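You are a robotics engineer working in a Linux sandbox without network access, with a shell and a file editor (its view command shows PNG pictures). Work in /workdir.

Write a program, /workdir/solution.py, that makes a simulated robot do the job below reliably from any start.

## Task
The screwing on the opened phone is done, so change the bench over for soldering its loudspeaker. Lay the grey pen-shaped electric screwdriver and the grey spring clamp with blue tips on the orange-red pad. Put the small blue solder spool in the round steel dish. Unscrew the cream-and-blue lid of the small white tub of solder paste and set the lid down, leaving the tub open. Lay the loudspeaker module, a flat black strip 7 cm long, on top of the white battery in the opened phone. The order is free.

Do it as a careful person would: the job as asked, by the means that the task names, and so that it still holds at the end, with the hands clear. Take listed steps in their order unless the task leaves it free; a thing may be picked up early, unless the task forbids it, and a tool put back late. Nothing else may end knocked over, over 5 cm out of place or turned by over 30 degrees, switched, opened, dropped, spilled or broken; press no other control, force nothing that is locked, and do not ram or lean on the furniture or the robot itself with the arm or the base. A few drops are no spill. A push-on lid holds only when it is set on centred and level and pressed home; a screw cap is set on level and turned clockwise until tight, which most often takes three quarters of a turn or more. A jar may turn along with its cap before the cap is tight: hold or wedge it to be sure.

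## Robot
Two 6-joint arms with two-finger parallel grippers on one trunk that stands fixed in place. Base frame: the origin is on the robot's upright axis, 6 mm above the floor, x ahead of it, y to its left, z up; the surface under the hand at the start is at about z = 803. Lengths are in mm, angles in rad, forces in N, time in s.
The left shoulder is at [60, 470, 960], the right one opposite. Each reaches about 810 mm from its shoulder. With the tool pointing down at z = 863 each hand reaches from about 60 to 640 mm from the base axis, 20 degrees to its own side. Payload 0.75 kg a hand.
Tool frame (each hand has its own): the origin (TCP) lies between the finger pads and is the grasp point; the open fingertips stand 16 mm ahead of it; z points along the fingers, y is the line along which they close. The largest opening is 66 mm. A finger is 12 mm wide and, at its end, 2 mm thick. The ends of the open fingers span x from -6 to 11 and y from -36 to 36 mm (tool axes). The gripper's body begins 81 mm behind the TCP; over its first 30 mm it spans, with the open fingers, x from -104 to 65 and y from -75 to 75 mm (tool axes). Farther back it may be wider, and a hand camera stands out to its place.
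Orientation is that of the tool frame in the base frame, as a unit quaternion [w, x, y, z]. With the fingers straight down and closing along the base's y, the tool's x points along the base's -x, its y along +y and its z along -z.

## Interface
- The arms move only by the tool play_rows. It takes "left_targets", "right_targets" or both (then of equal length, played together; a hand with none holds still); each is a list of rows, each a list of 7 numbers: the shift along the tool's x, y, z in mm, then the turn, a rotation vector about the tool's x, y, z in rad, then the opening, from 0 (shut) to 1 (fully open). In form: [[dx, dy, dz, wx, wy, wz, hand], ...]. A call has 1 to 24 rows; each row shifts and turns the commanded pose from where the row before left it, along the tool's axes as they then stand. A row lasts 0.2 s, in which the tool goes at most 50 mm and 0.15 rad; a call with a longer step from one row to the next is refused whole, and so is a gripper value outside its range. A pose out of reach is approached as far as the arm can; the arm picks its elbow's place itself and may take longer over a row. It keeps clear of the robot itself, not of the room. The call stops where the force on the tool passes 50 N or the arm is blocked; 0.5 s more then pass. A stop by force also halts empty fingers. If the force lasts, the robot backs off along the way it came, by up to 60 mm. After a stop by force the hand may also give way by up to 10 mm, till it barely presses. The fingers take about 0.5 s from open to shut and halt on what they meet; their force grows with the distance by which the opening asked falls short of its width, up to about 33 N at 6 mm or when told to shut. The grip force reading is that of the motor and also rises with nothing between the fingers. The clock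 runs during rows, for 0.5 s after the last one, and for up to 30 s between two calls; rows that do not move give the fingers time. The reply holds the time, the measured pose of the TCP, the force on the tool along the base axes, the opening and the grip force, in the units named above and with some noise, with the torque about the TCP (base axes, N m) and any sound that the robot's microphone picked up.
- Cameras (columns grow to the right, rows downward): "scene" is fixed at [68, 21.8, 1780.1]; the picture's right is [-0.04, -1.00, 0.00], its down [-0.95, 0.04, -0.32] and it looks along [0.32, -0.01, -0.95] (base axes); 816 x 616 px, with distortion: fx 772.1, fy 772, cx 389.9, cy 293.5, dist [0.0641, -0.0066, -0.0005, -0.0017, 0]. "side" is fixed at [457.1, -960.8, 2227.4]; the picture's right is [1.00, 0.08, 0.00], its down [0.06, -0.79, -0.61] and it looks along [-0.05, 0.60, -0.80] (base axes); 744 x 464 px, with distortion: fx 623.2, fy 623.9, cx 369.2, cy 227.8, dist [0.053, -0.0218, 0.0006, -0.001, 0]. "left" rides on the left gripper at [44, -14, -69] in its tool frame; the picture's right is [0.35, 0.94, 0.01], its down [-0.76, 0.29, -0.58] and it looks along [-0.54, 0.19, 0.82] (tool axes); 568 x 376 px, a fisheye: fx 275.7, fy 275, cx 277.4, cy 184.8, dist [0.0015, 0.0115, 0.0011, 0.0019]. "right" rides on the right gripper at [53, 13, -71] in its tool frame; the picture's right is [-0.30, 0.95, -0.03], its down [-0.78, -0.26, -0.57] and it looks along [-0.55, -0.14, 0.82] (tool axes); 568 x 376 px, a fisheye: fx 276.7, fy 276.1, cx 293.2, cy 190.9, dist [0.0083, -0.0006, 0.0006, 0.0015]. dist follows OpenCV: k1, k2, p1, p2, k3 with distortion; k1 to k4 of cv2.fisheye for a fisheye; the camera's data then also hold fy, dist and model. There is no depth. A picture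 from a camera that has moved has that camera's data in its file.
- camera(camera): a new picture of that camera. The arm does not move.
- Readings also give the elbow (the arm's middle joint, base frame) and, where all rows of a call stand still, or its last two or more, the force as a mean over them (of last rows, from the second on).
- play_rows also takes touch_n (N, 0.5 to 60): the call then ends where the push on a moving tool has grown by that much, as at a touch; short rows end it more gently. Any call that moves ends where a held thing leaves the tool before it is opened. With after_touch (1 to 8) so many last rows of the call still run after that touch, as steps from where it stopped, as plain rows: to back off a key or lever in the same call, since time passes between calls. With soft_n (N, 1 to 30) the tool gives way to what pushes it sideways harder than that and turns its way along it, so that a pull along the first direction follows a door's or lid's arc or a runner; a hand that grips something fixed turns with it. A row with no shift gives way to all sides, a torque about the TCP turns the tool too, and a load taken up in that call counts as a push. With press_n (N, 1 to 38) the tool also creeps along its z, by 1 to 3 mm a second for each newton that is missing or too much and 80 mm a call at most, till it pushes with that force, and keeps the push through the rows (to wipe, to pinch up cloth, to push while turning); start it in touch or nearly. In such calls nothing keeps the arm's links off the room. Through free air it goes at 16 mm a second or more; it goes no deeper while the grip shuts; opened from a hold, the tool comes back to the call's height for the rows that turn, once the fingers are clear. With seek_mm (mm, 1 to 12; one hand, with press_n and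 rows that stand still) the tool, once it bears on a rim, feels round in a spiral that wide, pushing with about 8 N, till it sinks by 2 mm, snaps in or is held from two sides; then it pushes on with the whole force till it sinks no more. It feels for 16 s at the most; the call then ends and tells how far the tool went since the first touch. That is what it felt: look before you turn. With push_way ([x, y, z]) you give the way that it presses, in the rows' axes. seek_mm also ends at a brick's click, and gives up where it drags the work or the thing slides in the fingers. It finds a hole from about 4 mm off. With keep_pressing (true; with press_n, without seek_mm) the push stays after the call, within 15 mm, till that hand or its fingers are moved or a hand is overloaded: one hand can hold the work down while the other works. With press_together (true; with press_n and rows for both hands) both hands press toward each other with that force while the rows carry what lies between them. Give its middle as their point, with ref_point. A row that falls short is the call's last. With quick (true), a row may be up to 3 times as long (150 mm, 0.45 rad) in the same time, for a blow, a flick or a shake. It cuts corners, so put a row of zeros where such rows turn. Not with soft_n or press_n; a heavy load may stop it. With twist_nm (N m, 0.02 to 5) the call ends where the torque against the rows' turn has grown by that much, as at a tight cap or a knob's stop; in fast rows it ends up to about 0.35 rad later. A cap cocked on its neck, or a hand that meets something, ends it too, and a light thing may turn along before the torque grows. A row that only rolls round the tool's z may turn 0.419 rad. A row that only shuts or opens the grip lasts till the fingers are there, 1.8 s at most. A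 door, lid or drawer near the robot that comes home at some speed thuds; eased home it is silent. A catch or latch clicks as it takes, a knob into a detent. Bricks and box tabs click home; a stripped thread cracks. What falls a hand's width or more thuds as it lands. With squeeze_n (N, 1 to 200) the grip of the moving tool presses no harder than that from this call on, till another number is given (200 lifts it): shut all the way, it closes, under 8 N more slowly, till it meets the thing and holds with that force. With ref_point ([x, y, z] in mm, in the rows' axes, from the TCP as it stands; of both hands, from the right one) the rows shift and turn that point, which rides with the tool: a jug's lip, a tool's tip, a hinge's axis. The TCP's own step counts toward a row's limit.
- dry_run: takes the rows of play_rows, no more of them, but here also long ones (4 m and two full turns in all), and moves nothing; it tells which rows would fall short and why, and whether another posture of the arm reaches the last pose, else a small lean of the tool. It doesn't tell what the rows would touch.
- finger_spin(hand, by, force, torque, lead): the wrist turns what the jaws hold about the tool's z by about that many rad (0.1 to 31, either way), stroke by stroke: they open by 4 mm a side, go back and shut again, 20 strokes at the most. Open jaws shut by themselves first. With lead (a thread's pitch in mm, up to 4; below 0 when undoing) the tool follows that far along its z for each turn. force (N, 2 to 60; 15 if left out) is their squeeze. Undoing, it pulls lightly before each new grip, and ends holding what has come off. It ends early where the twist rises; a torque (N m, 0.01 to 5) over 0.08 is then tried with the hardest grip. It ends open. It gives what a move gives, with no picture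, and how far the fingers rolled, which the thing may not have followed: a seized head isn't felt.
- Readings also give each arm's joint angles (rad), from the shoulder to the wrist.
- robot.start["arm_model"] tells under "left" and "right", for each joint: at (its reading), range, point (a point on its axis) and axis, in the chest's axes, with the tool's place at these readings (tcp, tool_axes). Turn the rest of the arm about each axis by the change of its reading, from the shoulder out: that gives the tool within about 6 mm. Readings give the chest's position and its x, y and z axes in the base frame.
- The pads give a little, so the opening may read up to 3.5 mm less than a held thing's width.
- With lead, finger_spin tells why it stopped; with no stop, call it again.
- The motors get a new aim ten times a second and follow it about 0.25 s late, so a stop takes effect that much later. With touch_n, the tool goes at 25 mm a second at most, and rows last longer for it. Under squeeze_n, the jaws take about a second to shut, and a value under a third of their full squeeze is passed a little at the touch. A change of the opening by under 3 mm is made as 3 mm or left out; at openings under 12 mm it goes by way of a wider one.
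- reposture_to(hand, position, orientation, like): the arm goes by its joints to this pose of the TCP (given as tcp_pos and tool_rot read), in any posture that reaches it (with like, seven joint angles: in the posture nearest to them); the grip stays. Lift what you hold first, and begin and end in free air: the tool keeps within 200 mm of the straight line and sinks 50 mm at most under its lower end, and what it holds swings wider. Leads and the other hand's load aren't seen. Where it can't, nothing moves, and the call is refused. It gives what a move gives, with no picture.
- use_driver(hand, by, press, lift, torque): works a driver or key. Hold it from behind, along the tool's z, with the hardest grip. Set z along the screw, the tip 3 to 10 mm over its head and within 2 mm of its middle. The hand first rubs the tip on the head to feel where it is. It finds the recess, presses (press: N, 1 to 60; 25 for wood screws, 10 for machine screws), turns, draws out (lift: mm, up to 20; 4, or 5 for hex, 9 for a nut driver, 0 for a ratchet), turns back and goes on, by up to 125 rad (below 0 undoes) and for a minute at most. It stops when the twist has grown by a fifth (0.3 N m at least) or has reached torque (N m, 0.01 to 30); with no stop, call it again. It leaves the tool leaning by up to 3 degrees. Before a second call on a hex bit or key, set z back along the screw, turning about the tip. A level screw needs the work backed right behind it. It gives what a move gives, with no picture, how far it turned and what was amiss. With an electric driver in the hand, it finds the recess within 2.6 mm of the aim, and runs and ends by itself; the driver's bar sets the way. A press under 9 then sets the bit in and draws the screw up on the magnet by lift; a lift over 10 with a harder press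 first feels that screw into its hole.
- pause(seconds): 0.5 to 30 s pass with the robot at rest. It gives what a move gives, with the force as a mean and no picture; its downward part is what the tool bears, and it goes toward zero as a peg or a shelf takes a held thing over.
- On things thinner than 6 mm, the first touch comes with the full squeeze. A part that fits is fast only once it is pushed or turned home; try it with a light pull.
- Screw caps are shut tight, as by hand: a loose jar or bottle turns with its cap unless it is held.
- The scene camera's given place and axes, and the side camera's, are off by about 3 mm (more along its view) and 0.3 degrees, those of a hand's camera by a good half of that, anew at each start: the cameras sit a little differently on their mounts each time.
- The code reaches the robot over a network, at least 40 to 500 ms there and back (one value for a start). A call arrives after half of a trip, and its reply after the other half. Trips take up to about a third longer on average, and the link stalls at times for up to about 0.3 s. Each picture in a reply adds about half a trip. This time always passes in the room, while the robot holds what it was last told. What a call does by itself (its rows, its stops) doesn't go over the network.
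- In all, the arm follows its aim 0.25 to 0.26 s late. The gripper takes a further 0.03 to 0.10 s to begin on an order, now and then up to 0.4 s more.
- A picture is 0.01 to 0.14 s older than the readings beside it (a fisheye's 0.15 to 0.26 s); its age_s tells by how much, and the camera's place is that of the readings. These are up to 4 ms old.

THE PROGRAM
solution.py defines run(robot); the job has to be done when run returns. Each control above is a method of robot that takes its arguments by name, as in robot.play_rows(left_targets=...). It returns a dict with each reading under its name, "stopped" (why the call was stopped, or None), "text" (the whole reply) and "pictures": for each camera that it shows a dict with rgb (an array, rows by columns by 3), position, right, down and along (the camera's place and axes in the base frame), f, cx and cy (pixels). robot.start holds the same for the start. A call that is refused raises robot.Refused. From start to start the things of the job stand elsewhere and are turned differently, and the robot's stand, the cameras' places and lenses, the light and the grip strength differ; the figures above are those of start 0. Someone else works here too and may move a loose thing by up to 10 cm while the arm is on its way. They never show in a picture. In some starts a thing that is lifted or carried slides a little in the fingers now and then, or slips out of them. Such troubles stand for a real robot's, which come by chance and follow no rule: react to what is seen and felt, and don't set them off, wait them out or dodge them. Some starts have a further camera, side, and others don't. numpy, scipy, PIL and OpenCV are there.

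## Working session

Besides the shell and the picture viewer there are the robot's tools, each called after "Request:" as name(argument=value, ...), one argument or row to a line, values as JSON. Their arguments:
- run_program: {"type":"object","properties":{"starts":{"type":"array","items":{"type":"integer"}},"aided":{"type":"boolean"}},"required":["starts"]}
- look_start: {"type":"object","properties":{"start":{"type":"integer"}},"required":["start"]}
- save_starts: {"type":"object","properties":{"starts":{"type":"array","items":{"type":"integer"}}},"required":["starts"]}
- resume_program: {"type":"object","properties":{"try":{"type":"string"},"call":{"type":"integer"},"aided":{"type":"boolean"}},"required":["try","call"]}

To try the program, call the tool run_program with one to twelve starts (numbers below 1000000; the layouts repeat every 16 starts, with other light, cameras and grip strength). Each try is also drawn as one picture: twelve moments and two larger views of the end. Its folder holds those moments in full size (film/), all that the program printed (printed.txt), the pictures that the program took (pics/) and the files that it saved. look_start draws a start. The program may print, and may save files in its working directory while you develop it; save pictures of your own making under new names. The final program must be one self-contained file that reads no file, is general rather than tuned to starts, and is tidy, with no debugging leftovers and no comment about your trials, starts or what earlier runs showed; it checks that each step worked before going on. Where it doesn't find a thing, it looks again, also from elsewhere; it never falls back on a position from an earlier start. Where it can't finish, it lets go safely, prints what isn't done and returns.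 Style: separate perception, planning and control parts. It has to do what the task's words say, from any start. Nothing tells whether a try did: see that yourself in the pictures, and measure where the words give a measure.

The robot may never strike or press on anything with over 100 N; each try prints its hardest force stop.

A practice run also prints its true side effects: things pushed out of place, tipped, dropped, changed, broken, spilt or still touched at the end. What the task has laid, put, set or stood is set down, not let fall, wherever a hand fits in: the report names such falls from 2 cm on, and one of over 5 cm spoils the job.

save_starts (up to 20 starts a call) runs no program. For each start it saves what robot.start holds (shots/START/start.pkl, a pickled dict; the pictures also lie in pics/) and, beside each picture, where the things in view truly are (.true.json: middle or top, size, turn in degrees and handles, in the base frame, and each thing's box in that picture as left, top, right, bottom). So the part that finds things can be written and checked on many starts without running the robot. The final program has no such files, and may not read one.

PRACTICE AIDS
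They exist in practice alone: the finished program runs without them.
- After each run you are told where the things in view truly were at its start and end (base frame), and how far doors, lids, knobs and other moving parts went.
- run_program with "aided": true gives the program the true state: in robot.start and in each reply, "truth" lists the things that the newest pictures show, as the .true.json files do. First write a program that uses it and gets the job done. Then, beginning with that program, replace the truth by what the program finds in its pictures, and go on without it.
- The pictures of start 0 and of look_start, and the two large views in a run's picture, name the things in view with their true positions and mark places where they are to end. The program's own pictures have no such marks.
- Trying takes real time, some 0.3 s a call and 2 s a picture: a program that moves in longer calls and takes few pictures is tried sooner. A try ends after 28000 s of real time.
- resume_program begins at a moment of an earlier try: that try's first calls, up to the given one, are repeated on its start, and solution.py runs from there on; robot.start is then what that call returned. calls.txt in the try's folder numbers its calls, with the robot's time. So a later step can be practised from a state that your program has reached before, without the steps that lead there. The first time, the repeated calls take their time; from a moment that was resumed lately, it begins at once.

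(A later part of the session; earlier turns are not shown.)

```bash
cd /workdir && cat src/d_things.py
```

```text
# =============================================================================
# Perception: the things of the job, found by their outlines and colours
# =============================================================================

# Ranges of lightness, redness and blueness, as View.shades gives them.
COLOURS = {"black": ((0, 3.9), (-0.5, 0.3), (-0.3, 1.2)),
           "charcoal": ((0, 4.9), (-0.14, 0.06), (-0.12, 0.2)),
           "slate": ((3.7, 5), (-0.12, 0.01), (-0.07, 0.12)),
           "paste": ((4, 5.3), (-0.06, 0.08), (-0.1, 0.1)),
           "grey": ((4.5, 6), (-0.12, 0.06), (-0.12, 0.14)),
           "white": ((4.9, 6), (-0.1, 0.1), (-0.15, 0.12)),
           "cream": ((4.9, 6), (-0.05, 0.15), (-0.35, 0)),
           "yellow": ((4.9, 6), (-0.05, 0.2), (-1.2, -0.15)),
           "orange": ((4.4, 6), (0.42, 1.2), (-1, -0.06)),
           "green": ((4.2, 6), (-2, -0.35), (-0.9, -0.15)),
           "cyan": ((4.2, 6), (-2, -0.15), (-0.02, 0.6)),
           "blue": ((4.1, 6), (-1, 0.1), (0.3, 2)),
           "wood": ((3.7, 5.3), (0.03, 0.6), (-0.3, 0.25))}
EVEN_COLOURS = ("slate",)  # of matt faces, which are equally light all over
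SHADE_WEIGHTS = np.array([1, 2.5, 1.5], np.float32)
FOUND = 0.5  # the least score of a thing that is really there
SURE = 0.56  # a score that needs no further picture
CLEAR = 0.64  # a score that no look-alike reaches


def likeness(shades, colour, lightness=None):
    """From 1 for shades within a colour's ranges down to 0 for those well outside, or not of a given lightness."""
    if colour.startswith("not "):
        return 1 - likeness(shades, colour[4:], lightness)
    if lightness is not None:
        return likeness(shades, colour) * (np.abs(shades[..., 0] - lightness) < 0.17)
    low, high = np.transpose(COLOURS[colour]).astype(np.float32)
    outside = np.maximum(np.maximum(low - shades, shades - high), 0)
    return np.maximum(1 - outside @ np.array([2, 10, 8], np.float32), 0)


def disc(radius, height, x=0, y=0, slope=0.0, arc=(0, 2 * np.pi)):
    angles = np.linspace(*arc, 33)
    return np.c_[x + radius * np.cos(angles) * np.cos(slope), y + radius * np.sin(angles),
                 height + radius * np.cos(angles) * np.sin(slope)]


def polygon(height, *corners):
    return np.c_[corners, np.full(len(corners), float(height))]


def mirrored(height, *corners):
    return polygon(height, *corners, *((x, -y) for x, y in corners[::-1]))


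def outer_corners(points):
    return points[cv2.convexHull(points[:, :2].astype(np.float32), returnPoints=False)[:, 0]]


def points_round(outline, start, spacing):
    """Evenly spaced points on a closed outline."""
    ring = np.vstack([outline, outline[:1]])
    lengths = np.r_[0, np.cumsum(norm(np.diff(ring, axis=0)))]
    at = start + np.arange(0.6, lengths[-1], spacing)
    return np.transpose([np.interp(at, lengths, values) for values in ring.T])


def lid_faces(height):
    return [("cream", disc(19.2, height)), ("yellow", disc(15.5, height)),
            ("cyan", disc(15.5, height, arc=(0.43, np.pi - 0.43)))]


class Kind:
    """How a thing of usual size looks from above, as coloured faces that are painted in turn."""

    def __init__(self, name, faces, headings=range(0, 360, 4), size_spread=0.02, beside=None, least_seen=1.0,
                 usual=None):
        self.name, self.faces, self.headings, self.size_spread = name, faces, headings, size_spread
        self.least_seen = least_seen  # the share of its outline by which it can be told
        self.usual, self.looks = usual or self, []  # the same thing on its usual face, and on any
        self.usual.looks.append(self)
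        corners = np.vstack([outline for _, outline in faces])
        self.low, self.high = corners.min(0) * [1, 1, 0], corners.max(0)
        self.radius = norm(corners[:, :2]).max()
        self.is_round = np.isclose(self.radius, self.high[X])
        self.edges, ahead = (np.vstack([points_round(outline, start, self.radius / 24) for _, outline in faces])
                             for start in (0, 0.01))
        self.tangents = (ahead - self.edges) / 0.01
        self.level = np.median(self.edges[:, Z])
        self.spots = self.scatter_spots(beside)

    def scatter_spots(self, beside):
        """Points at which each colour should show, on the thing and, if that colour is given, beside it."""
        spots = {colour: [] for colour in [*dict(self.faces), beside] if colour}
        outlines = [outline[:, :2].astype(np.float32) for _, outline in self.faces]
        for spot in np.random.default_rng(0).uniform(self.low - 8, self.high + 8, (1500, 3)):
            depths = np.array([cv2.pointPolygonTest(outline, spot[:2], True) for outline in outlines])
            if depths.max() > 0 and np.abs(depths).min() > 0.8:
                colour, outline = self.faces[np.flatnonzero(depths > 0)[-1]]
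                spots.get(colour, []).append([*spot[:2], outline[:, Z].mean()])
            elif beside and -8 < depths.max() < -4:
                spots[beside].append([*spot[:2], 0])
        return {colour: np.array(points) for colour, points in spots.items()}


PAD = Kind("pad", [("cyan", polygon(10, (-142, 208), (95, 235), (100, 150), (-96, 152), (-88, -152), (-109, -153))),
                   ("orange", polygon(16, (-91, 146), (94, 143), (93, -140), (-81, -152)))], range(-40, 41, 2))
MICROSCOPE = Kind("microscope", [(colour, disc(radius, 478, 0, y, 0.55))
                                 for colour, radius in (("charcoal", 17.5), (None, 11.7)) for y in (-33.3, 33.3)],
                  range(-40, 41, 4))
DRIVER = Kind("screwdriver", [("grey", mirrored(9.5, (-72, 5), (-68, 7.5), (-58, 9.3), (58.5, 9.3))),
                              ("charcoal", mirrored(9.5, (58.5, 8.7), (75.5, 8.7))),
                              ("charcoal", mirrored(18, (-11.5, 1.5), (-8.5, 4), (18, 4), (21, 1.5)))],
              range(0, 360, 3))
CLAMP_ARM = polygon(11, (-45.5, 14.3), (20, 6.7), (20, 4), (-45.5, 11.6))
CLAMP = Kind("clamp", [("grey", CLAMP_ARM), ("grey", CLAMP_ARM * [1, -1, 1]), ("grey", disc(6.3, 12)),
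                       ("blue", mirrored(11, (20.5, 9.2), (35.5, 7.8)))], size_spread=0.08)
CLAMP_ON_EDGE = Kind("clamp", [("grey", np.array([(-45.5, 5.5, 27), (20, 5.5, 17), (20, -5.5, 17), (-45.5, -5.5, 27)])),
                               ("blue", mirrored(18, (20.5, 6), (35.5, 6)))], size_spread=0.08, usual=CLAMP)
SPEAKER = Kind("loudspeaker", [("slate", polygon(3.5, (-36, 6), (4.5, 9.5), (15, 7.3), (35.5, 6.8), (35.5, -2.5),
                                                 (22, -9.3), (-34, -3.3)))], beside="not slate", least_seen=0.5)
PHONE = Kind("phone", [(None, mirrored(11, (-71, 32), (-64, 40), (93, 40), (100, 32))),
                       ("white", polygon(10, (-42, 35), (42, 35), (42, 24), (24, 22), (22, 9.5), (1, 9.5), (1, -22),
                                         (42, -23), (42, -35), (-42, -35))),
                       ("charcoal", polygon(10, (42, 24), (24, 22), (22, 9.5), (1, 9.5), (1, -22), (42, -23))),
                       ("green", polygon(10, (-5, 35), (20, 35), (20, 18), (14, 11), (1, 11), (-5, 18)))])
SPOOL = Kind("spool", [("blue", disc(16.7, 28)), ("black", disc(7.2, 28))], [0], size_spread=0.06)
DISH = Kind("dish", [("grey", disc(47.5, 20)), ("grey", disc(36, 2))], [0], size_spread=0.06)
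OPEN_TUB = Kind("open tub", [("white", disc(17.5, 18)), ("paste", disc(15, 18))], [0])
TUB_FOOT = Kind("underside of the tub", [("not white", disc(16.7, 0))])
TUB = Kind("tub", lid_faces(21.5), range(0, 360, 15))
LID = Kind("lid", lid_faces(7.5), range(0, 360, 15))


@dataclass
class Thing:
    """A thing of some kind as it lies: its foot's place, its heading and its size against the usual."""
    kind: Kind
    place: np.ndarray
    yaw: float
    scale: float
    score: float = 0.0

    @property
    def pose(self):
        return shift(self.place) @ spin(Z, self.yaw)

    def at(self, points):
        """Points of the kind's model, in the base frame."""
        return apply(self.pose, np.asarray(points) * self.scale)

    def own(self, points):
        """Points of the base frame, in the kind's model."""
        return apply(np.linalg.inv(self.pose), points) / self.scale

    def is_over(self, points, border=0.0):
        """Which points lie within the thing's circle or rectangle and a border round it."""
        own = self.own(points)[..., :2]
        if self.kind.is_round:
            return norm(own) < self.kind.radius + border
        return np.all((own > self.kind.low[:2] - border) & (own < self.kind.high[:2] + border), -1)

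    def hull(self, face):
        """The outer corners of one of its faces."""
        return outer_corners(self.at(self.kind.faces[face][1]))

    def covers(self, points, face=0):
        """The share of some points, or of a single one, that lie within a face's hull."""
        hull = self.hull(face)[:, :2].astype(np.float32)
        return np.mean([cv2.pointPolygonTest(hull, point[:2], False) > 0 for point in np.atleast_2d(points)])


def outline_steps(view, thing, span):
    """The change of shade across and along a thing's edges, over twice a span in mm, and which are seen."""
    along = max(span, view.pixel_size(thing.place)) / thing.scale * thing.kind.tangents
    across = np.cross(along, UP)
    pixels = view.project(thing.at(thing.kind.edges + np.array([across, -across, along, -along])))
    shades = sample(view.shades, pixels) * SHADE_WEIGHTS
    return norm(shades[0] - shades[1]), norm(shades[2] - shades[3]), sample(view.valid, pixels).all(0)


def seen_share(view, thing):
    return well_seen(view, thing.at(thing.kind.edges)).mean()


def score_in(view, thing):
    """From 0 to 1, how well a view bears out a thing's edges and colours."""
    across, along, seen = outline_steps(view, thing, 1.0)
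    edges = np.sum(seen * (across**2 - along**2) / (across**2 + along**2 + 0.12**2)) / max(seen.sum(), 0.8 * len(seen))
    colours, lightness = [], None
    for colour, spots in thing.kind.spots.items():
        pixels = view.project(thing.at(spots))
        shades = sample(view.shades, pixels)[sample(view.valid, pixels) > 0]
        if colour in EVEN_COLOURS and len(shades):
            lightness = np.median(shades[:, 0])
        colours.append((likeness(shades, colour, lightness).sum() + 0.5) / (len(shades) + 1))
    return max(edges, 0) * np.sqrt(np.mean(colours) * np.min(colours))


def fit_thing(views, thing, scale, spans):
    """Shift, turn, raise and size a thing until its edges lie on those in the views."""
    units = np.array([1, 1, 0.5, 1 / thing.kind.radius, 1 / thing.kind.radius])
    weights = [outline_steps(view, thing, 4.0)[2] / view.pixel_size(thing.place)**2 for view in views]

    def moved(step):
        step = step * units
        return replace(thing, place=thing.place + step[:3], yaw=thing.yaw + step[3], scale=thing.scale + step[4])

    def cost(step, span):
        trial = moved(step)
        strength = np.log1p(np.array([outline_steps(view, trial, span)[0] for view in views]) / 0.15)
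        unusual = step[Z]**2 + ((trial.scale / scale - 1) / thing.kind.size_spread)**2
        return 0.004 * unusual - np.sum(strength * weights) / (np.sum(weights) + 1e-6)

    step = np.zeros(5)
    for span in spans:
        step = minimize(cost, step, (span,), "Nelder-Mead", options={
            "initial_simplex": step + span * np.eye(6, 5), "xatol": 0.05, "fatol": 1e-3, "maxfev": 200}).x
    best = moved(step)
    return replace(best, score=score_in(views[0], best))


def tub_offset(view, frame, scale):
    """Where a held tub is in a frame near its foot, across the line of sight of a view from below."""
    view = replace(view, pose=np.linalg.inv(frame) @ view.pose)
    offsets = np.array([(0, y, z) for y, z in itertools.product(np.arange(-8, 8.1, 0.5), repeat=2)])
    scores = np.array([score_in(view, Thing(TUB_FOOT, offset, 0, scale)) for offset in offsets])
    return offsets[scores.argmax()] * (scores.max() > 0.4)


def evidence(view, grid, colours):
    """Maps over a level grid: of what is seen, two of the edges' direction, and of the likeness to each colour."""
    pixels = view.project(grid)
    shades = sample(blurred(view.shades, view.blur_for(grid)), pixels)
    by_x, by_y = np.gradient(shades * SHADE_WEIGHTS, axis=(0, 1))
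    xx, yy, xy = (by_x * by_x).sum(-1), (by_y * by_y).sum(-1), (by_x * by_y).sum(-1)
    strength = xx + yy + 0.07**2
    seen = cv2.erode(well_seen(view, grid).astype(np.uint8), None)
    return [seen.astype(np.float32), seen * (xx - yy) / strength, seen * 2 * xy / strength,
            *(np.where(seen, likeness(shades, colour), np.float32(0.6)) for colour in colours)]


def candidates(view, kind, scale, ground, area, count=4):
    """The likeliest few places and headings of a kind within an area, from one view."""
    cell = max(np.sqrt(kind.radius) / 4.5, 0.8 * view.pixel_size(np.r_[place_of(view.pose)[:2], ground + kind.level]))
    sizes = scale * (1 + kind.size_spread * np.array([-1, 0, 1] if kind.size_spread > 0.03 else [0]))
    half = int(sizes.max() * (kind.radius + 8) / cell) + 1
    low, high = np.array(area)
    grid = level_grid(low - half * cell, high + half * cell, ground + scale * kind.level, cell)
    maps = evidence(view, grid, kind.spots)

    def gathered(image, points, weights):
        kernel = np.zeros((2 * half + 1,) * 2, np.float32)
        np.add.at(kernel, tuple(np.round(points[:, :2] / cell + half).astype(int).T), weights / len(points))
        return cv2.matchTemplate(image, kernel, cv2.TM_CCORR)

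    found = []
    for size, yaw in itertools.product(sizes, np.radians(kind.headings)):
        trial = Thing(kind, np.zeros(3), yaw, size)
        edges, twice = trial.at(kind.edges), 2 * (np.arctan2(kind.tangents[:, Y], kind.tangents[:, X]) + yaw)
        scores = gathered(maps[1], edges, -np.cos(twice)) + gathered(maps[2], edges, -np.sin(twice))
        colours = [gathered(image, trial.at(spots), 1) for image, spots in zip(maps[3:], kind.spots.values())]
        scores *= (np.mean(colours, 0) + np.min(colours, 0)) / np.maximum(gathered(maps[0], edges, 1), kind.least_seen)
        for _ in range(2):
            i, j = np.unravel_index(scores.argmax(), scores.shape)
            found.append(replace(trial, place=np.r_[grid[i + half, j + half, :2], ground], score=scores[i, j] / 2))
            scores[max(i - half, 0):i + half, max(j - half, 0):j + half] = 0
    best = []
    for thing in sorted(found, key=lambda each: -each.score):
        is_new = all(norm(thing.place - other.place) > 12 or np.cos(thing.yaw - other.yaw) < 0.8 for other in best)
        if is_new and thing.score > 0.15:
            best.append(thing)
    return best[:count]
```

```bash
cd /workdir && cat src/dd_bench.py
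```

```text
# =============================================================================
# Perception: the bench as a whole
# =============================================================================

# The microscope as rounded boxes (low corner, high corner, radius), from the bench under its lens.
MICROSCOPE_PARTS = (((0, 0, 228), (0, 0, 370), 37),  # body
                    ((-14, -14, 208), (14, 14, 230), 14),  # lens ring
                    ((-45, -9, 148), (-45, -9, 190), 4),  # needle of the hanging probe
                    ((-45, -9, 185), (-45, -9, 320), 8),  # its handle
                    ((-48, -60, 280), (250, -9, 335), 0),  # its holder and lead
                    ((-20, -54, 368), (42, 54, 425), 0),  # head
                    ((-55, -52, 410), (0, 52, 480), 0),  # eyepiece tubes
                    ((-82, -52, 445), (-30, 52, 495), 0),  # eyepieces
                    ((30, -30, 285), (280, 55, 385), 0))  # focus drive and boom
LENS_AHEAD = np.array([65.0, 0, 0])  # of the eyepieces
STAIN_CELLS = {"wood": 40, "orange": 12}  # smaller marks on these grounds are no things
WORK_DEPTH = 370.0
USUAL_HEIGHT = 807.0  # of a bench whose things have their usual size


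def around(place, reach):
    return place[:2] - reach, place[:2] + reach


class Bench:
    """Where things are on the bench, as far as the views show it."""

    def __init__(self, calibration, scene, hand_views):
        self.calibration, self.things, self.last_known = calibration, {}, {}
        for view in (scene, *hand_views):
            calibration.enter(view)
        calibration.height = rough_height(scene, hand_views)
        self.front = None
        self.find_fixtures(scene)
        for view in hand_views:
            calibration.tie(view)

    @property
    def height(self):
        return self.calibration.height

    @property
    def scale(self):
        return self.height / USUAL_HEIGHT

    @property
    def views(self):
        """The views of the bench, newest first."""
        return [view for view in self.calibration.views[::-1]
                if view.camera not in HANDS or view in self.calibration.landmarks]

    def find_fixtures(self, view):
        for kind in (MICROSCOPE, PAD):
            if not self.locate(kind, [view], least=0.3):
                raise Trouble(f"the {kind.name} was not found")
            self.hide_microscope(view)
        self.things[MICROSCOPE].yaw = self.things[PAD].yaw
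        self.front = front_edge(view, self.things[PAD])

    def hide_microscope(self, view):
        for low, high, radius in MICROSCOPE_PARTS:
            border = max(0.8 * radius, 5)
            corners = list(itertools.product(*zip(LENS_AHEAD + low - border, LENS_AHEAD + high + border)))
            view.hide(apply(np.linalg.inv(view.pose), self.things[MICROSCOPE].at(corners)))

    def add(self, view):
        self.calibration.enter(view)
        if view.camera in HANDS:
            self.calibration.tie(view)
        else:
            self.find_fixtures(view)
        return view

    def ground(self, kind, place):
        """The height of what a thing of this kind would rest on at a place."""
        supports = () if kind in (PAD, MICROSCOPE) else ((PAD, 1, 16), (PAD, 0, 10), (PHONE, 0, 10), (DISH, 1, 2))
        if kind.usual is SPEAKER and not self.things[PAD].covers(place - [20, 0, 0]):  # it fits under the mat's edge
            supports = supports[2:]
        tops = [top for support, face, top in supports
                if support is not kind and support in self.things and self.things[support].covers(place, face)]
        return self.height + self.scale * max(tops, default=0)

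    def sightings(self, view, kind, level, area):
        """What may be a thing of this kind in one view, fitted to it."""
        grid = level_grid(area[0] - kind.radius, area[1] + kind.radius, level + self.scale * kind.level, 8.0)
        seen = np.clip(grid[well_seen(view, grid)][:, :2], *area)
        if len(seen):
            shown = (seen.min(0), seen.max(0) + 4)
            for thing in candidates(self.uncovered(view, kind, level), kind, self.scale, level, shown):
                yield self.fit([view], seated(view, thing, self.ground(kind, thing.place)))
        known = self.things.get(kind.usual)
        if known and known.kind is kind and seen_share(view, known) > 0.7:
            yield self.fit([view], replace(known, place=np.r_[known.place[:2], self.ground(kind, known.place)]))

    def cover_for(self, kind, level):
        """The thing and face that the loudspeaker is lost in: the battery's dark patch, or the mat's overhang."""
        cover, face = (PHONE, 2) if level > self.height + 5 else (PAD, 0)
        return self.things.get(cover) if kind.usual is SPEAKER else None, face

    def uncovered(self, view, kind, level):
        cover, face = self.cover_for(kind, level)
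        return view.without(cover.hull(face)) if cover else view

    def fit(self, views, thing, spans=(2.0, 0.7)):
        """A thing fitted to views, and scored by the part of it that can show."""
        cover, face = self.cover_for(thing.kind, thing.place[Z])
        views = [self.uncovered(view, thing.kind, thing.place[Z]) for view in views]
        thing = fit_thing(views, thing, self.scale, spans)
        if cover and cover.covers(thing.at(thing.kind.edges[::4]), face) > 0.1:
            thing.score *= 0.8 / np.clip(seen_share(views[0], thing), thing.kind.least_seen, 0.8)
        return thing

    def borne_out(self, thing, views):
        """A thing fitted to the three views that show it best, with their mean score."""
        showing = [view for view in views if seen_share(view, thing) > 0.7][:6]
        scores = np.array([self.fit([view], thing, (1.2,)).score for view in showing])
        best = np.argsort(-scores)[:3]
        good = [showing[index] for index in best if scores[index] > FOUND]
        score = scores[best].mean() if showing else thing.score
        if len(views) > 3 and not any(view.camera in HANDS for view in good):
            score = min(score, FOUND)
        return replace(self.fit(good, thing) if good else thing, score=score)

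    def locate(self, kind, views, area=BENCH_AREA, least=FOUND):
        """Look for a thing in some views and note where it is. Gives None if they do not show it."""
        best = None
        expected = self.ground(kind, np.r_[np.mean(area, 0), 0]) if area is not BENCH_AREA else self.height
        for level, view, look in itertools.product((expected, 2 * self.height + 14 - expected), views, kind.looks):
            for thing in self.sightings(view, look, level, area):
                if thing.score > 0.8 * least and self.is_possible(thing):
                    thing = self.borne_out(thing, views)
                    if thing.score > (best.score if best else least):
                        best = thing
            if best and best.score > (CLEAR if len(views) > 1 else least + 0.12):
                break
        if best:
            if len(kind.headings) == 1 and kind in self.last_known:  # its heading does not show
                best.yaw = self.last_known[kind].yaw
            self.note(best)
        return best

    def note(self, thing):
        self.things[thing.kind.usual] = self.last_known[thing.kind.usual] = thing

    def is_under(self, points):
        """Which points are over the work area, from the bench's front edge to the back of the pad."""
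        depths = apply(np.linalg.inv(self.front), points)[..., X]
        return (depths > 8) & (depths < WORK_DEPTH * self.scale)

    def is_possible(self, thing):
        """Whether a sighting is in the work area, and not a part of the screwdriver that looks like the loudspeaker."""
        if thing.kind.usual is SPEAKER and DRIVER in self.things and self.things[DRIVER].covers(thing.place):
            return False
        return self.front is None or self.is_under(thing.place)

    def room(self, colour, level, area, leaving):
        """A function that tells how far points lie inside what is bare and of one colour, once a thing has left."""
        grid = level_grid(*area, level, 1.5)
        bare, known = np.ones(grid.shape[:2], bool), np.zeros((2,) + grid.shape[:2], bool)
        for view in self.views:
            judged = known[int(view.camera in HANDS)]  # each cell by its newest fixed view and its newest moving one
            shades = blurred(sample(blurred(view.shades, view.blur_for(grid)), view.project(grid)), 0.7)
            steps = norm(np.concatenate(np.gradient(shades * SHADE_WEIGHTS, axis=(0, 1)), -1))
            new = ndimage.binary_erosion(well_seen(view, grid), iterations=2, border_value=1) & ~judged
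            bare &= ~new | (likeness(shades, colour) > 0.3) & (steps < 0.14)
            judged |= new
        marks = ndimage.label(~bare)[0]
        bare |= np.bincount(marks.ravel())[marks] < STAIN_CELLS[colour]
        if colour == "orange":
            bare &= ~specks(self.views, grid)
        if abs(leaving.place[Z] - level) < 3:
            bare |= leaving.is_over(grid, 10)
        bare &= known.any(0) & self.is_under(grid)
        for kind, thing in self.things.items():
            if kind not in (PAD, MICROSCOPE, leaving.kind.usual):
                bare &= ~thing.is_over(grid)
        depth = 1.5 * ndimage.distance_transform_edt(np.pad(bare[1:-1, 1:-1], 1)).astype(np.float32)
        return lambda points: sample(depth, (points - grid[0, 0])[..., 1::-1] / 1.5)


def specks(views, grid):
    """Where tiny things such as screws lie on an even ground: darker spots in the nearest view of each cell."""
    found, finest = np.zeros(grid.shape[:2], bool), np.full(grid.shape[:2], np.inf)
    for view in views:
        colours = np.log(sample(blurred(view.rgb, view.blur_for(grid)), view.project(grid)) + 8)
        darker = np.any(cv2.medianBlur(colours, 5) - colours > (0.06, 0.18, 0.25), -1)
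        nearest = ndimage.binary_erosion(well_seen(view, grid), iterations=2) & (view.pixel_size(grid) < finest)
        found[nearest], finest[nearest] = darker[nearest], view.pixel_size(grid[nearest])
    return ndimage.binary_dilation(found, iterations=2)


def front_edge(view, pad):
    """A pose on the bench's front edge, with x across it: the long straight line at which the red wood begins."""
    lines = pad.pose @ turned_about(np.outer(np.arange(-290, -225, 2), [pad.scale, 0, 0]),
                                    np.radians(np.arange(-6, 6, 0.25)))
    sides = np.array([[(x, y, 0, 1) for y in range(-300, 400, 10)] for x in (-4, 4)])
    pixels = view.project(np.einsum("lij,spj->slpi", lines, sides)[..., :3])
    outer, inner = sample(blurred(view.shades[..., 1], 1.0), pixels)
    return lines[np.sum(np.clip(inner - outer, -0.15, 0.15) * sample(view.valid, pixels).all(0), -1).argmax()]


def seated(view, thing, ground):
    """A thing moved along a view's line of sight until it rests at a height."""
    ray = thing.at(thing.kind.level * UP) - place_of(view.pose)
    return replace(thing, place=thing.place + ray * (ground - thing.place[Z]) / ray[Z])
```

```bash
cd /workdir && cat src/h_station.py
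```

```text
# =============================================================================
# Control: both arms at the bench, looking, taking and setting down
# =============================================================================

OTHER = {"left": "right", "right": "left"}
FARTHEST_STRAY = 130.0  # of a thing that has slipped or been moved
LOOSE_THINGS = (PHONE, DISH, SPOOL, TUB, DRIVER, CLAMP, SPEAKER)


class Station:
    """The two arms and what they know of the bench."""

    def __init__(self, robot):
        self.link, calibration = Link(robot), Calibration()
        self.arms = {hand: Arm(self.link, hand, calibration) for hand in HANDS}
        first_views = [arm.view_of(robot.start["pictures"][hand]) for hand, arm in self.arms.items()]
        for hand, arm in self.arms.items():
            arm.go([rest_pose(hand)], 35)
        self.carried = {}  # by hand, the transfer that it is in the middle of
        self.placed = set()  # the kinds that were last set down by hand
        self.within_grasp = {}  # by kind, the thing as it lay when a hand last had room to grip it
        self.homes = {}  # by kind, the thing as it lay before a hand first took it
        self.bench = Bench(calibration, self.scene_view(), first_views)

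    # Getting about

    def space(self, hand, floor=CLUTTER_HEIGHT, without=()):
        return Space(self.arms[hand].body, obstacles(self.bench, without, floor), self.arms[OTHER[hand]].balls)

    def travel(self, hand, goal, floor=CLUTTER_HEIGHT, without=(), within=8.0):
        arm = self.arms[hand]
        stride = 25 if floor == CLUTTER_HEIGHT else 8
        arm.move(find_route(self.space(hand, floor, without), arm.pose, goal), stride, within)

    def withdraw(self, hand):
        """Draw an empty hand up from among the things, and open it wide."""
        arm = self.arms[hand]
        rise = hover_rise(self.bench, arm.pose)
        if rise > MARGIN:
            arm.move(way_out(self.space(hand, None, self.bench.things), arm.pose, rise), 10, 5)
        if arm.width < FULL_OPENING - 1:
            arm.open_to(FULL_OPENING)

    def rest(self, hand):
        if norm(place_of(self.arms[hand].pose) - place_of(rest_pose(hand))) > 40:
            self.withdraw(hand)
            self.travel(hand, rest_pose(hand), within=30)

    # Looking

    def scene_view(self):
        view = View.of("scene", self.link.picture("scene"))
        for arm in self.arms.values():
            view.hide_balls(*arm.balls)
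        return view

    def look_from_above(self):
        for hand in HANDS:
            if self.arms[hand].load is None:
                self.rest(hand)
        return self.bench.add(self.scene_view())

    def view_from(self, hand):
        arm = self.arms[hand]
        self.link.pause(0.5)
        view = arm.view_of(self.link.picture(hand))
        if arm.load is not None:
            view.hide(apply(np.linalg.inv(self.bench.calibration.mounts[hand]), arm.load[:, :3]))
        return view

    def look(self, hand):
        return self.bench.add(self.view_from(hand))

    def views_from(self, hand, poses):
        """Views from near each of those poses that the hand can get to."""
        self.withdraw(hand)
        for pose in poses:
            pose = nearest_free(self.space(hand), pose, room=2 * MARGIN)
            if pose is not None:
                try:
                    self.travel(hand, pose, within=10)
                except NoWay:
                    continue
                yield self.look(hand)

    def survey(self):
        """Look at the bench from all sides, which also calibrates the arms, and note where things are."""
        for hand in HANDS:
            self.rest(OTHER[hand])
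            if len(list(self.views_from(hand, survey_poses(self.bench, hand)))) < 2:
                raise Trouble(f"the {hand} hand has no room to look at the bench")
        self.look_from_above()
        for kind in LOOSE_THINGS:
            self.bench.locate(kind, self.bench.views, least=0.4)

    def search(self, kind):
        """Look for a thing that is not where it was expected: from above, then with each free hand."""
        bench, last = self.bench, self.bench.last_known.get(kind)
        area = around(last.place, FARTHEST_STRAY) if last else BENCH_AREA
        bench.things.pop(kind, None)
        views = [self.look_from_above()]
        guess = bench.locate(kind, views, area, 0.35)
        if guess and guess.score > SURE:
            return guess
        places = [thing.place for thing in (guess, last) if thing]
        for hand in sorted(HANDS, key=lambda each: sum(norm(shoulder_of(each) - place) for place in places)):
            if self.arms[hand].load is None:
                near = (itertools.islice(self.views_from(hand, viewing_poses(bench, place)), 2) for place in places)
                for view in itertools.chain(*near, self.views_from(hand, survey_poses(bench, hand)[:3])):
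                    views.append(view)
                    if bench.locate(kind, [view], area, SURE):
                        return bench.things[kind]
                self.rest(hand)
        bench.things.pop(kind, None)
        if not bench.locate(kind, views, least=0.4):
            raise NotFound(f"the {kind.name} was not found")
        return bench.things[kind]

    def recognise(self, kind, view):
        """A thing as a new view shows it, where it was or within reach of there; or None."""
        place = self.bench.things[kind].place
        return (self.bench.locate(kind, [view], around(place, 14), 0.4)
                or self.bench.locate(kind, [view], around(place, FARTHEST_STRAY)))

    def confirm(self, kind, hand):
        """See where a thing has come to lie that a hand has just left."""
        return self.recognise(kind, self.look(hand)) or self.search(kind)

    # Taking and setting down

    def approach(self, kind, goals_for, hands=HANDS, grips=GRIPS):
        """Bring a hand over a thing, and plan its transfer by what the hand sees from there."""
        bench = self.bench
        for _ in range(4):
            thing = bench.things.get(kind) or self.search(kind)
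            bodies = [self.arms[hand].body for hand in hands]
            plan = plan_transfer(bench, bodies, thing, grips, *goals_for(bench, thing))
            self.rest(OTHER[plan.hand])
            self.withdraw(plan.hand)
            self.travel(plan.hand, plan.hover)
            seen = self.recognise(kind, self.look(plan.hand))
            if not seen:
                self.search(kind)
            elif is_unmoved(thing, seen):
                body = self.arms[plan.hand].body
                return plan_transfer(bench, [body], seen, grips, *goals_for(bench, seen), plan.grasp)
        raise Trouble(f"the {kind.name} is not where it seemed to be")

    def take(self, plan):
        """Grip a thing and lift it. Gives the plan as it fits the grip that was got."""
        arm, thing, grip = self.arms[plan.hand], plan.thing, plan.grip
        arm.open_to(plan.width + grip.spare)
        self.travel(plan.hand, plan.lifted, None, [thing.kind], 2)
        self.placed.discard(thing.kind.usual)
        self.within_grasp[thing.kind] = thing
        self.homes.setdefault(thing.kind, thing)
        if grip.height > 0:
            arm.move([plan.grasp], 6, grip.within, may_touch=True)
        else:
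            self.touch_down(plan)
        arm.grip(plan.width, grip.force, thing.kind.name)
        plan = self.note_hold(plan.as_gripped(arm.pose))
        arm.move([plan.lifted], 6, 4)
        self.check_hold(plan)
        return plan

    def touch_down(self, plan):
        """Lower the open fingers to the ground; again and narrower, if one comes to stand on something."""
        arm = self.arms[plan.hand]
        for spare in plan.grip.spare * np.array([0.5, 0, 0]):
            arm.go([plan.grasp], 6)
            if tips_of(arm.pose)[Z] < plan.thing.place[Z] + 3.5:
                arm.ease()
                return
            arm.move([plan.lifted], 6, 2)
            arm.open_to(plan.width + spare)
        raise NoRoom(f"the fingers do not get down beside the {plan.thing.kind.name}")

    def note_hold(self, plan):
        self.carried[plan.hand] = plan
        self.arms[plan.hand].load = load_balls(plan.thing, plan.grasp)
        return plan

    def check_hold(self, plan):
        if not self.arms[plan.hand].holds(plan.width):
            raise Trouble(f"the {plan.thing.kind.name} slipped out of the fingers")

    def carry(self, plan, goal):
        """Bring what a hand holds to a pose; low and well over the bench if there is such a way, in case it slips."""
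        arm = self.arms[plan.hand]
        space = self.space(plan.hand, plan.thing.scale * plan.grip.lift - MARGIN - 3, [plan.thing.kind])
        try:
            route = find_route(replace(space, bounds=carrying_bounds(self.bench, plan)), arm.pose, goal)
        except NoWay:
            route = find_route(space, arm.pose, goal)
        arm.move(route, 8, 2.5)
        self.check_hold(plan)

    def set_down(self, plan):
        """Lower a thing from over its goal, let go and draw back."""
        arm = self.arms[plan.hand]
        arm.go([shift(-2 * UP) @ plan.release], 5)
        self.check_hold(plan)
        self.let_go(plan.hand)
        self.placed.add(plan.thing.kind.usual)
        self.withdraw(plan.hand)

    def let_go(self, hand):
        plan = self.carried.pop(hand)
        self.bench.note(plan.thing_at(self.arms[hand].pose))
        self.arms[hand].let_go(plan.grip.spare)

    def check_support(self, plan):
        """Make sure from over the goal that what the thing is to rest on is still there."""
        expected = self.bench.things[plan.grip.support]
        view = self.look(plan.hand)
        seen = self.recognise(expected.kind, view)
        if not (is_unmoved(expected, seen) if seen else seen_share(view, expected) < 0.7):
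            self.free(plan.hand)
            self.search(expected.kind)
            raise Trouble(f"the {expected.kind.name} is not where it was")

    def drag_out(self, kind):
        """Press shut fingers on a flat thing, and slide it to where there is more room to grip it."""
        plan = self.approach(kind, partial(drag_goals, self.within_grasp.get(kind)), grips=TOUCHES)
        arm = self.arms[plan.hand]
        arm.open_to(0, squeeze_n=plan.grip.force)
        self.travel(plan.hand, plan.lifted, None, [kind], 2)
        arm.move([plan.grasp], 6, plan.grip.within, may_touch=True)
        arm.go([plan.release], 3)
        self.bench.note(plan.thing_at(plan.release))
        self.withdraw(plan.hand)
        self.confirm(kind, plan.hand)

    def transfer(self, kind, goals_for):
        """Bring a thing to one of its goals, and see where it has come to lie."""
        support = GRIPS[kind].support
        if support and support not in self.bench.things:
            self.search(support)
        try:
            plan = self.take(self.approach(kind, goals_for))
        except NoRoom:
            if kind not in TOUCHES:
                raise
            self.drag_out(kind)
            plan = self.take(self.approach(kind, goals_for))
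        self.carry(plan, plan.over)
        if support:
            self.check_support(plan)
        self.set_down(plan)
        self.confirm(kind, plan.hand)

    def free(self, hand):
        """Put back what a hand still holds, or else lower it where it is, and draw the hand up."""
        arm, plan = self.arms[hand], self.carried.get(hand)
        if plan and arm.holds(plan.width):
            with suppress(Trouble):
                self.carry(plan, plan.lifted)
                self.set_down(replace(plan, release=plan.grasp))
        if plan and arm.holds(plan.width):
            place = plan.thing_at(arm.pose).place
            with suppress(Trouble):
                arm.go([shift((self.bench.ground(plan.thing.kind, place) - place[Z]) * UP) @ arm.pose], 4)
        if hand in self.carried:
            self.let_go(hand)
        elif arm.order == 0:
            arm.let_go(8)
        self.withdraw(hand)

    def free_both(self):
        for hand in HANDS:
            for _ in range(2):
                with suppress(Trouble):
                    self.free(hand)
                    break

    def review(self):
        """With both hands clear, see whether things still lie where they were left."""
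        view = self.look_from_above()
        for kind, thing in list(self.bench.things.items()):
            if kind not in (PAD, MICROSCOPE) and seen_share(view, thing) > 0.9:
                if self.bench.locate(kind, [view], around(thing.place, 14), 0.25):
                    self.bench.note(thing)
                else:
                    with suppress(Trouble):
                        self.search(kind)
```

```bash
cd /workdir && cat src/i_job.py src/g_control.py
```

```text
# =============================================================================
# The job
# =============================================================================

THREAD_LEAD = 0.4  # mm for each rad
LID_CLEAR = 14.0  # so far along the tub's axis a lid or the fingers are clear of its rim
PULL = 8.0  # so far the hand tries to lift the lid after a stroke
BODY_SPARE = 17.0
MOST_TURNS = 3
ROUNDS, ATTEMPTS = 2, 3


class TubOpener:
    """Opens the tub in the air, because on the bench there is no room for a second hand to hold it."""

    def __init__(self, station):
        self.station, (self.left, self.right) = station, station.arms.values()
        station.look_from_above()
        self.plan = station.approach(TUB, partial(tub_goals, station.homes.get(TUB)), ["left"])
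        bodies = [self.left.body, self.right.body]
        self.handover = plan_handover(station.bench, bodies, self.plan.thing)
        self.lid_plan = plan_lid(station.bench, bodies, self.plan, self.handover)
        self.body_width = self.plan.thing.scale * GRIPS[OPEN_TUB].width
        self.holder_pose = self.standby = None  # the right hand's, as it shut and before it came down

    @property
    def held(self):
        """The handover as it stands now that the right hand has the tub."""
        return self.handover.moved(self.holder_pose, self.right.pose)

    def run(self):
        station = self.station
        self.plan = station.take(self.plan)
        station.carry(self.plan, self.handover.lid_pose())
        self.handover = self.handover.moved(self.handover.lid_pose(), self.left.pose)
        try:
            self.hand_over()
            self.unscrew()
            self.set_lid_down()
        finally:
            self.hand_back()
        station.carry(self.plan, self.plan.over)
        station.set_down(self.plan)
        station.confirm(OPEN_TUB, "left")

    def reach_for_body(self):
        """Bring the right fingers round the tub's body. Gives the pose that the left hand should have against them."""
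        station = self.station
        self.standby = nearest_free(station.space("right"), self.handover.body_pose(70), 90)
        if self.standby is None:
            raise NoWay("the right hand has no way to the tub")
        self.right.open_to(self.body_width + BODY_SPARE)
        station.travel("right", self.standby)
        station.travel("right", self.handover.body_pose(35), 2, [TUB], 2)
        station.check_hold(self.plan)
        self.handover = self.handover.moved(self.handover.lid_pose(), self.left.pose)
        view = station.view_from("right")
        station.bench.calibration.enter(view)
        _, aside, higher = tub_offset(view, self.handover.frame, self.handover.scale)
        self.handover.frame = self.handover.frame @ shift(higher * UP)
        seen = replace(self.handover, frame=self.handover.frame @ shift([0, aside, 0]))
        self.right.move([seen.body_pose(22), seen.body_pose()], 5, 3, may_touch=True)
        return np.linalg.inv(seen.body_pose()) @ self.left.pose

    def hand_over(self):
        """Take the tub in the right hand, so low that the left fingers have room to turn above it."""
        against = self.reach_for_body()
        before = self.left.pose
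        for allowed in (1.5, 2, 3):
            self.station.link.pause(1.0)
            self.left.move([self.right.pose @ against], 3, 1.3, may_touch=True)
            self.right.grip(self.body_width, 200, "tub")
            if abs(step_between(self.right.pose @ against, self.left.pose)[Z]) < allowed:
                self.handover, self.holder_pose = self.handover.moved(before, self.left.pose), self.right.pose
                return
            self.right.open_to(self.body_width + BODY_SPARE)
        raise Trouble("the hands do not line up on the tub")

    def unscrew(self):
        """Turn the lid stroke by stroke, and try it with a light pull after each, until it comes off."""
        first, last = self.handover.stroke
        yaws, yaw = np.linspace(first, last, int((last - first) / 0.1) + 2), HOLDING_YAW
        lid_width = self.left.width
        for turned in np.arange(0, MOST_TURNS * 2 * np.pi, last - first):
            rises = 0.5 + THREAD_LEAD * (min(turned, np.pi) + yaws - first)
            self.left.let_go(12)
            self.left.move([self.held.lid_pose(each, LID_CLEAR) for each in (yaw, first)], 3, 2)
            self.left.move([self.held.lid_pose(first, rises[0])], 3, 2, may_touch=True)
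            self.left.grip(self.plan.width, 200, "lid")
            if self.left.width < lid_width - 2:
                raise Trouble("the left fingers have not shut on the lid")
            turning = self.held.moved(self.held.lid_pose(first, rises[0]), shift(self.left.trim) @ self.left.pose)
            self.left.follow(joints_for("left", turning.lid_pose(yaws, rises)[1:]))
            seated, yaw = self.lid_height(), last
            self.left.go([turning.lid_pose(last, rises[-1] + PULL + min(turned, 6))], 2)
            if not (self.right.holds(self.body_width) and self.left.holds(self.plan.width)):
                raise Trouble("the tub slipped while its lid was turned")
            if self.lid_height() > seated + 0.4 * PULL:
                return
        raise Trouble("the lid does not come off")

    def lid_height(self):
        return (np.linalg.inv(self.held.frame) @ self.left.pose)[Z, 3]

    def set_lid_down(self):
        station, tub = self.station, self.plan.thing
        deeper = shift(tub.scale * (GRIPS[TUB].height - GRIPS[OPEN_TUB].height) * UP)
        self.plan = replace(self.plan.as_gripped(self.plan.grasp @ deeper), thing=replace(tub, kind=OPEN_TUB))
        del station.bench.things[TUB]
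        station.note_hold(self.lid_plan)
        self.left.move([self.held.lid_pose(self.handover.stroke[1], LID_CLEAR)], 3, 3)
        station.carry(self.lid_plan, self.lid_plan.over)
        station.set_down(self.lid_plan)
        if not station.recognise(LID, station.look("left")):
            del station.bench.things[LID]

    def hand_back(self):
        """Take the tub in the left hand again, open or not, and draw the right hand away."""
        station, kind = self.station, self.plan.thing.kind
        if kind is OPEN_TUB:
            station.free("left")
        if self.holder_pose is not None and self.right.holds(self.body_width) and not self.left.holds(self.plan.width):
            if kind is TUB:
                self.left.go([self.left.pose @ shift(-LID_CLEAR * UP)], 3)
            self.left.open_to(self.plan.width + 12)
            station.travel("left", self.held.lid_pose(rise=LID_CLEAR), 2, [TUB], 2)
            rise = self.handover.scale * (GRIPS[kind].height - GRIPS[TUB].height)
            self.left.move([self.held.lid_pose(rise=rise)], 4, 2, may_touch=True)
            self.left.grip(self.plan.width, GRIPS[kind].force, kind.name)
        station.note_hold(self.plan)
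        if self.standby is not None:
            self.right.open_to(self.body_width + BODY_SPARE)
            if norm(place_of(self.right.pose) - place_of(self.handover.body_pose())) < 25:
                self.right.move([self.right.pose @ shift(-35 * UP)], 6, 4)
            station.travel("right", self.standby, 2, [TUB])
            station.travel("right", rest_pose("right"), within=30)


def open_tub(station):
    """Unscrew the lid if it is still on; else stand tub and lid down properly if one of them has slipped."""
    bench = station.bench
    if TUB in station.homes and TUB in bench.things:  # the lid may have come off in a mishap
        if bench.locate(OPEN_TUB, [station.look_from_above()], around(bench.things[TUB].place, FARTHEST_STRAY), CLEAR):
            del bench.things[TUB]
    if not {LID, OPEN_TUB} & {*bench.things, *station.placed}:
        TubOpener(station).run()
    for kind, goals_for in ((OPEN_TUB, partial(tub_goals, station.homes[TUB])), (LID, lid_goals)):
        if kind not in station.placed:
            station.transfer(kind, goals_for)
        elif kind not in station.bench.things:
            station.search(kind)


def is_tub_open(station):
    return {LID, OPEN_TUB} <= station.placed & {*station.bench.things}


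@dataclass
class Step:
    words: str
    do: callable
    is_done: callable


def laying(words, kind, goals_for, is_there):
    def is_done(station):
        things = station.bench.things
        return (kind in station.placed and kind in things and (GRIPS[kind].support or PAD) in things
                and is_there(station.bench, things[kind]))
    return Step(words, lambda station: station.transfer(kind, goals_for), is_done)


STEPS = (laying("put the solder spool in the dish", SPOOL, dish_goals, is_in_dish),
         laying("lay the screwdriver on the pad", DRIVER, pad_goals, is_on_pad),
         laying("lay the clamp on the pad", CLAMP, pad_goals, is_on_pad),
         Step("open the tub and set its lid down", open_tub, is_tub_open),
         laying("lay the loudspeaker on the battery", SPEAKER, battery_goals, is_on_battery))


def work_through(station, step):
    for _ in range(ATTEMPTS):
        if step.is_done(station):
            return
        try:
            step.do(station)
        except Trouble as trouble:
            print(f"Trying to {step.words}: {trouble}.")
            station.free_both()
            if isinstance(trouble, NotFound):
                return


def run(robot):
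    station = None
    try:
        station = Station(robot)
        station.survey()
        for _ in range(ROUNDS):
            for step in STEPS:
                work_through(station, step)
            station.review()
            if all(step.is_done(station) for step in STEPS):
                break
    except Exception as error:  # whatever it is, the hands have to let go
        print(f"Cannot go on: {error!r}.")
        if station:
            station.free_both()
    undone = [step.words for step in STEPS if not (station and step.is_done(station))]
    print(f"Not done: {'; '.join(undone)}." if undone else "The bench is changed over.")
# =============================================================================
# Control: one soft arm and its gripper
# =============================================================================

ROWS_PER_CALL = 24
SETTLING_ROWS = 3
PAD_GIVE = 2.0  # by so much a held thing reads narrower than it is
CLOSING_STEP = 3.2  # for each row, as the fingers near a thing
FIRST_LEAD = np.array([0, -14, -4, 0, 4, 0]) / 1000  # of the command over the joints, before an arm has moved


def lead_for(hand, joints, sense):
    """By how much the command has to be ahead of joints that move in a sense, for the arm's weight and friction."""
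    reach, elbow = overhangs(hand, joints)
    upper, fore = (reach + 0.4 * elbow) / 500, (reach - elbow) / 300
    weight = [0, 6.8 - 22.2 * upper, 0.5 - 2.2 * fore, 0, -1.4, 0]
    return (weight + sense * [1.6, 11 + 8.8 * upper, 3.1 + 4.6 * fore, 0, 3.3, 1.9]) / 1000


class Link:
    """The robot, and its latest readings."""

    def __init__(self, robot):
        self.robot, self.readings, self.arms = robot, robot.start, []

    def play(self, **arguments):
        """Play rows. Raises Trouble if they are cut short, which leaves both arms commanded to where they are."""
        try:
            self.readings = self.robot.play_rows(**arguments)
        except self.robot.Refused as refusal:
            raise Trouble(f"a move was refused: {refusal}") from refusal
        if self.readings["stopped"] or "out of reach" in self.readings["text"]:
            for arm in self.arms:
                arm.note_stop()
            raise Trouble(self.readings["stopped"] or "a pose was out of reach")

    def pause(self, seconds):
        self.readings = self.robot.pause(seconds=seconds)

    def picture(self, camera):
        return self.robot.camera(camera=camera)["pictures"][camera]


class Arm:
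    """Moves a hand to true poses, making up for its joints' offsets, droop and friction."""

    def __init__(self, link, hand, calibration):
        self.link, self.hand, self.calibration = link, hand, calibration
        self.aim = self.read_joints()  # where the command should have brought the joints
        self.command = tool_pose(hand, self.aim + FIRST_LEAD)
        self.doubt = 0.0  # the share of a miss that is put down to not knowing the command
        self.sense = np.zeros(6)  # in which each joint last moved
        self.trim = np.zeros(3)  # a shift of the aim that makes up for the latest misses
        self.order = min(self.width / FULL_OPENING, 1)
        self.load = None  # what it holds, as balls
        lens = link.readings["pictures"][hand]["position"]
        self.camera = apply(np.linalg.inv(self.pose), lens) - 9 * UP
        link.arms.append(self)

    def read(self, name):
        return np.asarray(self.link.readings[f"{self.hand}_{name}"], float)

    def read_joints(self):
        pose = tool_pose(self.hand, np.delete(self.read("joint angles"), 2))
        pose[:3, 3] = self.read("tcp_pos")
        return joints_for(self.hand, pose)

    @property
    def joints(self):
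        return self.calibration.true_joints(self.hand, self.read_joints())

    @property
    def pose(self):
        return tool_pose(self.hand, self.joints)

    @property
    def width(self):
        return float(self.read("gripper_width"))

    @property
    def body(self):
        return Body(self.hand, self.camera, self.width, self.load)

    @property
    def balls(self):
        return self.body.balls(self.joints)

    def view_of(self, picture):
        return View.of(self.hand, picture, self.read_joints(), self.width)

    def note_stop(self):
        self.aim, self.sense, self.doubt = self.read_joints(), np.zeros(6), 0.9
        self.command = tool_pose(self.hand, self.aim)

    def learn_command(self):
        """Correct the command that is assumed since a stop, by where the arm has come to rest in free air."""
        joints = joints_for(self.hand, self.command) + self.doubt * (self.read_joints() - self.aim)
        self.command, self.doubt = tool_pose(self.hand, joints), self.doubt / (1 + self.doubt)

    def play(self, rows, **options):
        """Play rows and let the arm settle."""
        rows = [[*map(float, row)] for row in [*rows, *[[0] * 6 + [self.order]] * SETTLING_ROWS]]
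        for end in range(len(rows), 0, -ROWS_PER_CALL)[::-1]:
            self.link.play(**{f"{self.hand}_targets": rows[max(end - ROWS_PER_CALL, 0):end]}, **options)

    def follow(self, way):
        """Run through true joint angles, leading each joint by as much as it will trail."""
        poses = [self.command]
        for aim in self.calibration.read_joints(self.hand, way):
            moving = np.abs(aim - self.aim) > 0.0015
            self.sense = np.where(moving, np.sign(aim - self.aim), self.sense)
            self.aim = np.where(moving, aim, self.aim)
            poses.append(tool_pose(self.hand, self.aim + lead_for(self.hand, self.aim, self.sense)))
        self.command = poses[-1]
        self.play([[*step, self.order] for step in step_between(np.array(poses[:-1]), np.array(poses[1:]))])

    def go(self, route, stride):
        """Go along straight lines through poses, pressing softly on what is in the way."""
        poses = [tool_pose(self.hand, self.calibration.true_joints(self.hand, self.aim)), *shift(self.trim) @ route]
        self.follow(np.vstack([straight_way(self.hand, a, b, stride, 0.085)[1:] for a, b in zip(poses, poses[1:])]))

    def move(self, route, stride, within, may_touch=False):
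        """Go through poses, and close in on the last."""
        self.trim *= 0.6
        miss = np.zeros(3)
        for count in range(5):
            self.go(route[-1:] if count else route, stride)
            former_miss, miss = miss, tips_of(route[-1]) - tips_of(self.pose)
            if former_miss @ miss > (within + 8)**2 and norm(miss) > within + 7:
                self.trim = np.zeros(3)
                self.go([self.pose], stride)
                raise Trouble(f"something holds the {self.hand} hand back")
            self.trim = np.clip(self.trim + 0.7 * (1 - self.doubt) * miss, -5, 5)
            if not may_touch:
                self.learn_command()
            if norm(miss) < within + 0.25 * count:
                break

    def ease(self):
        """Stay in place, and press down only lightly on what the hand stands on."""
        self.aim, self.sense = self.read_joints(), np.array([0, 0.5, 0.5, 0, 0, 0])
        self.follow(self.joints[None])

    def open_to(self, width, **options):
        self.order = min(width / FULL_OPENING, 1)
        self.play([], **options)

    def holds(self, width):
        """Whether the fingers are shut on something about so wide."""
        return self.order == 0 and 0.35 * width < self.width < width + 7

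    def grip(self, width, force, name):
        """Shut on a thing, slowly at first, so that a finger that rests on something beside it can slide down."""
        orders = np.arange(width, self.width, CLOSING_STEP)[::-1] / FULL_OPENING
        self.order = 0
        for rows in ([[0] * 6 + [order] for order in orders], []):
            with suppress(Trouble):  # a thing that is only just touched may count as lost, which halts the fingers
                self.play(rows, squeeze_n=force)
                break
        if not self.holds(width):
            raise Trouble(f"the {self.hand} hand missed the {name}")

    def let_go(self, spare):
        self.load = None
        self.open_to(self.width + PAD_GIVE + spare)
```

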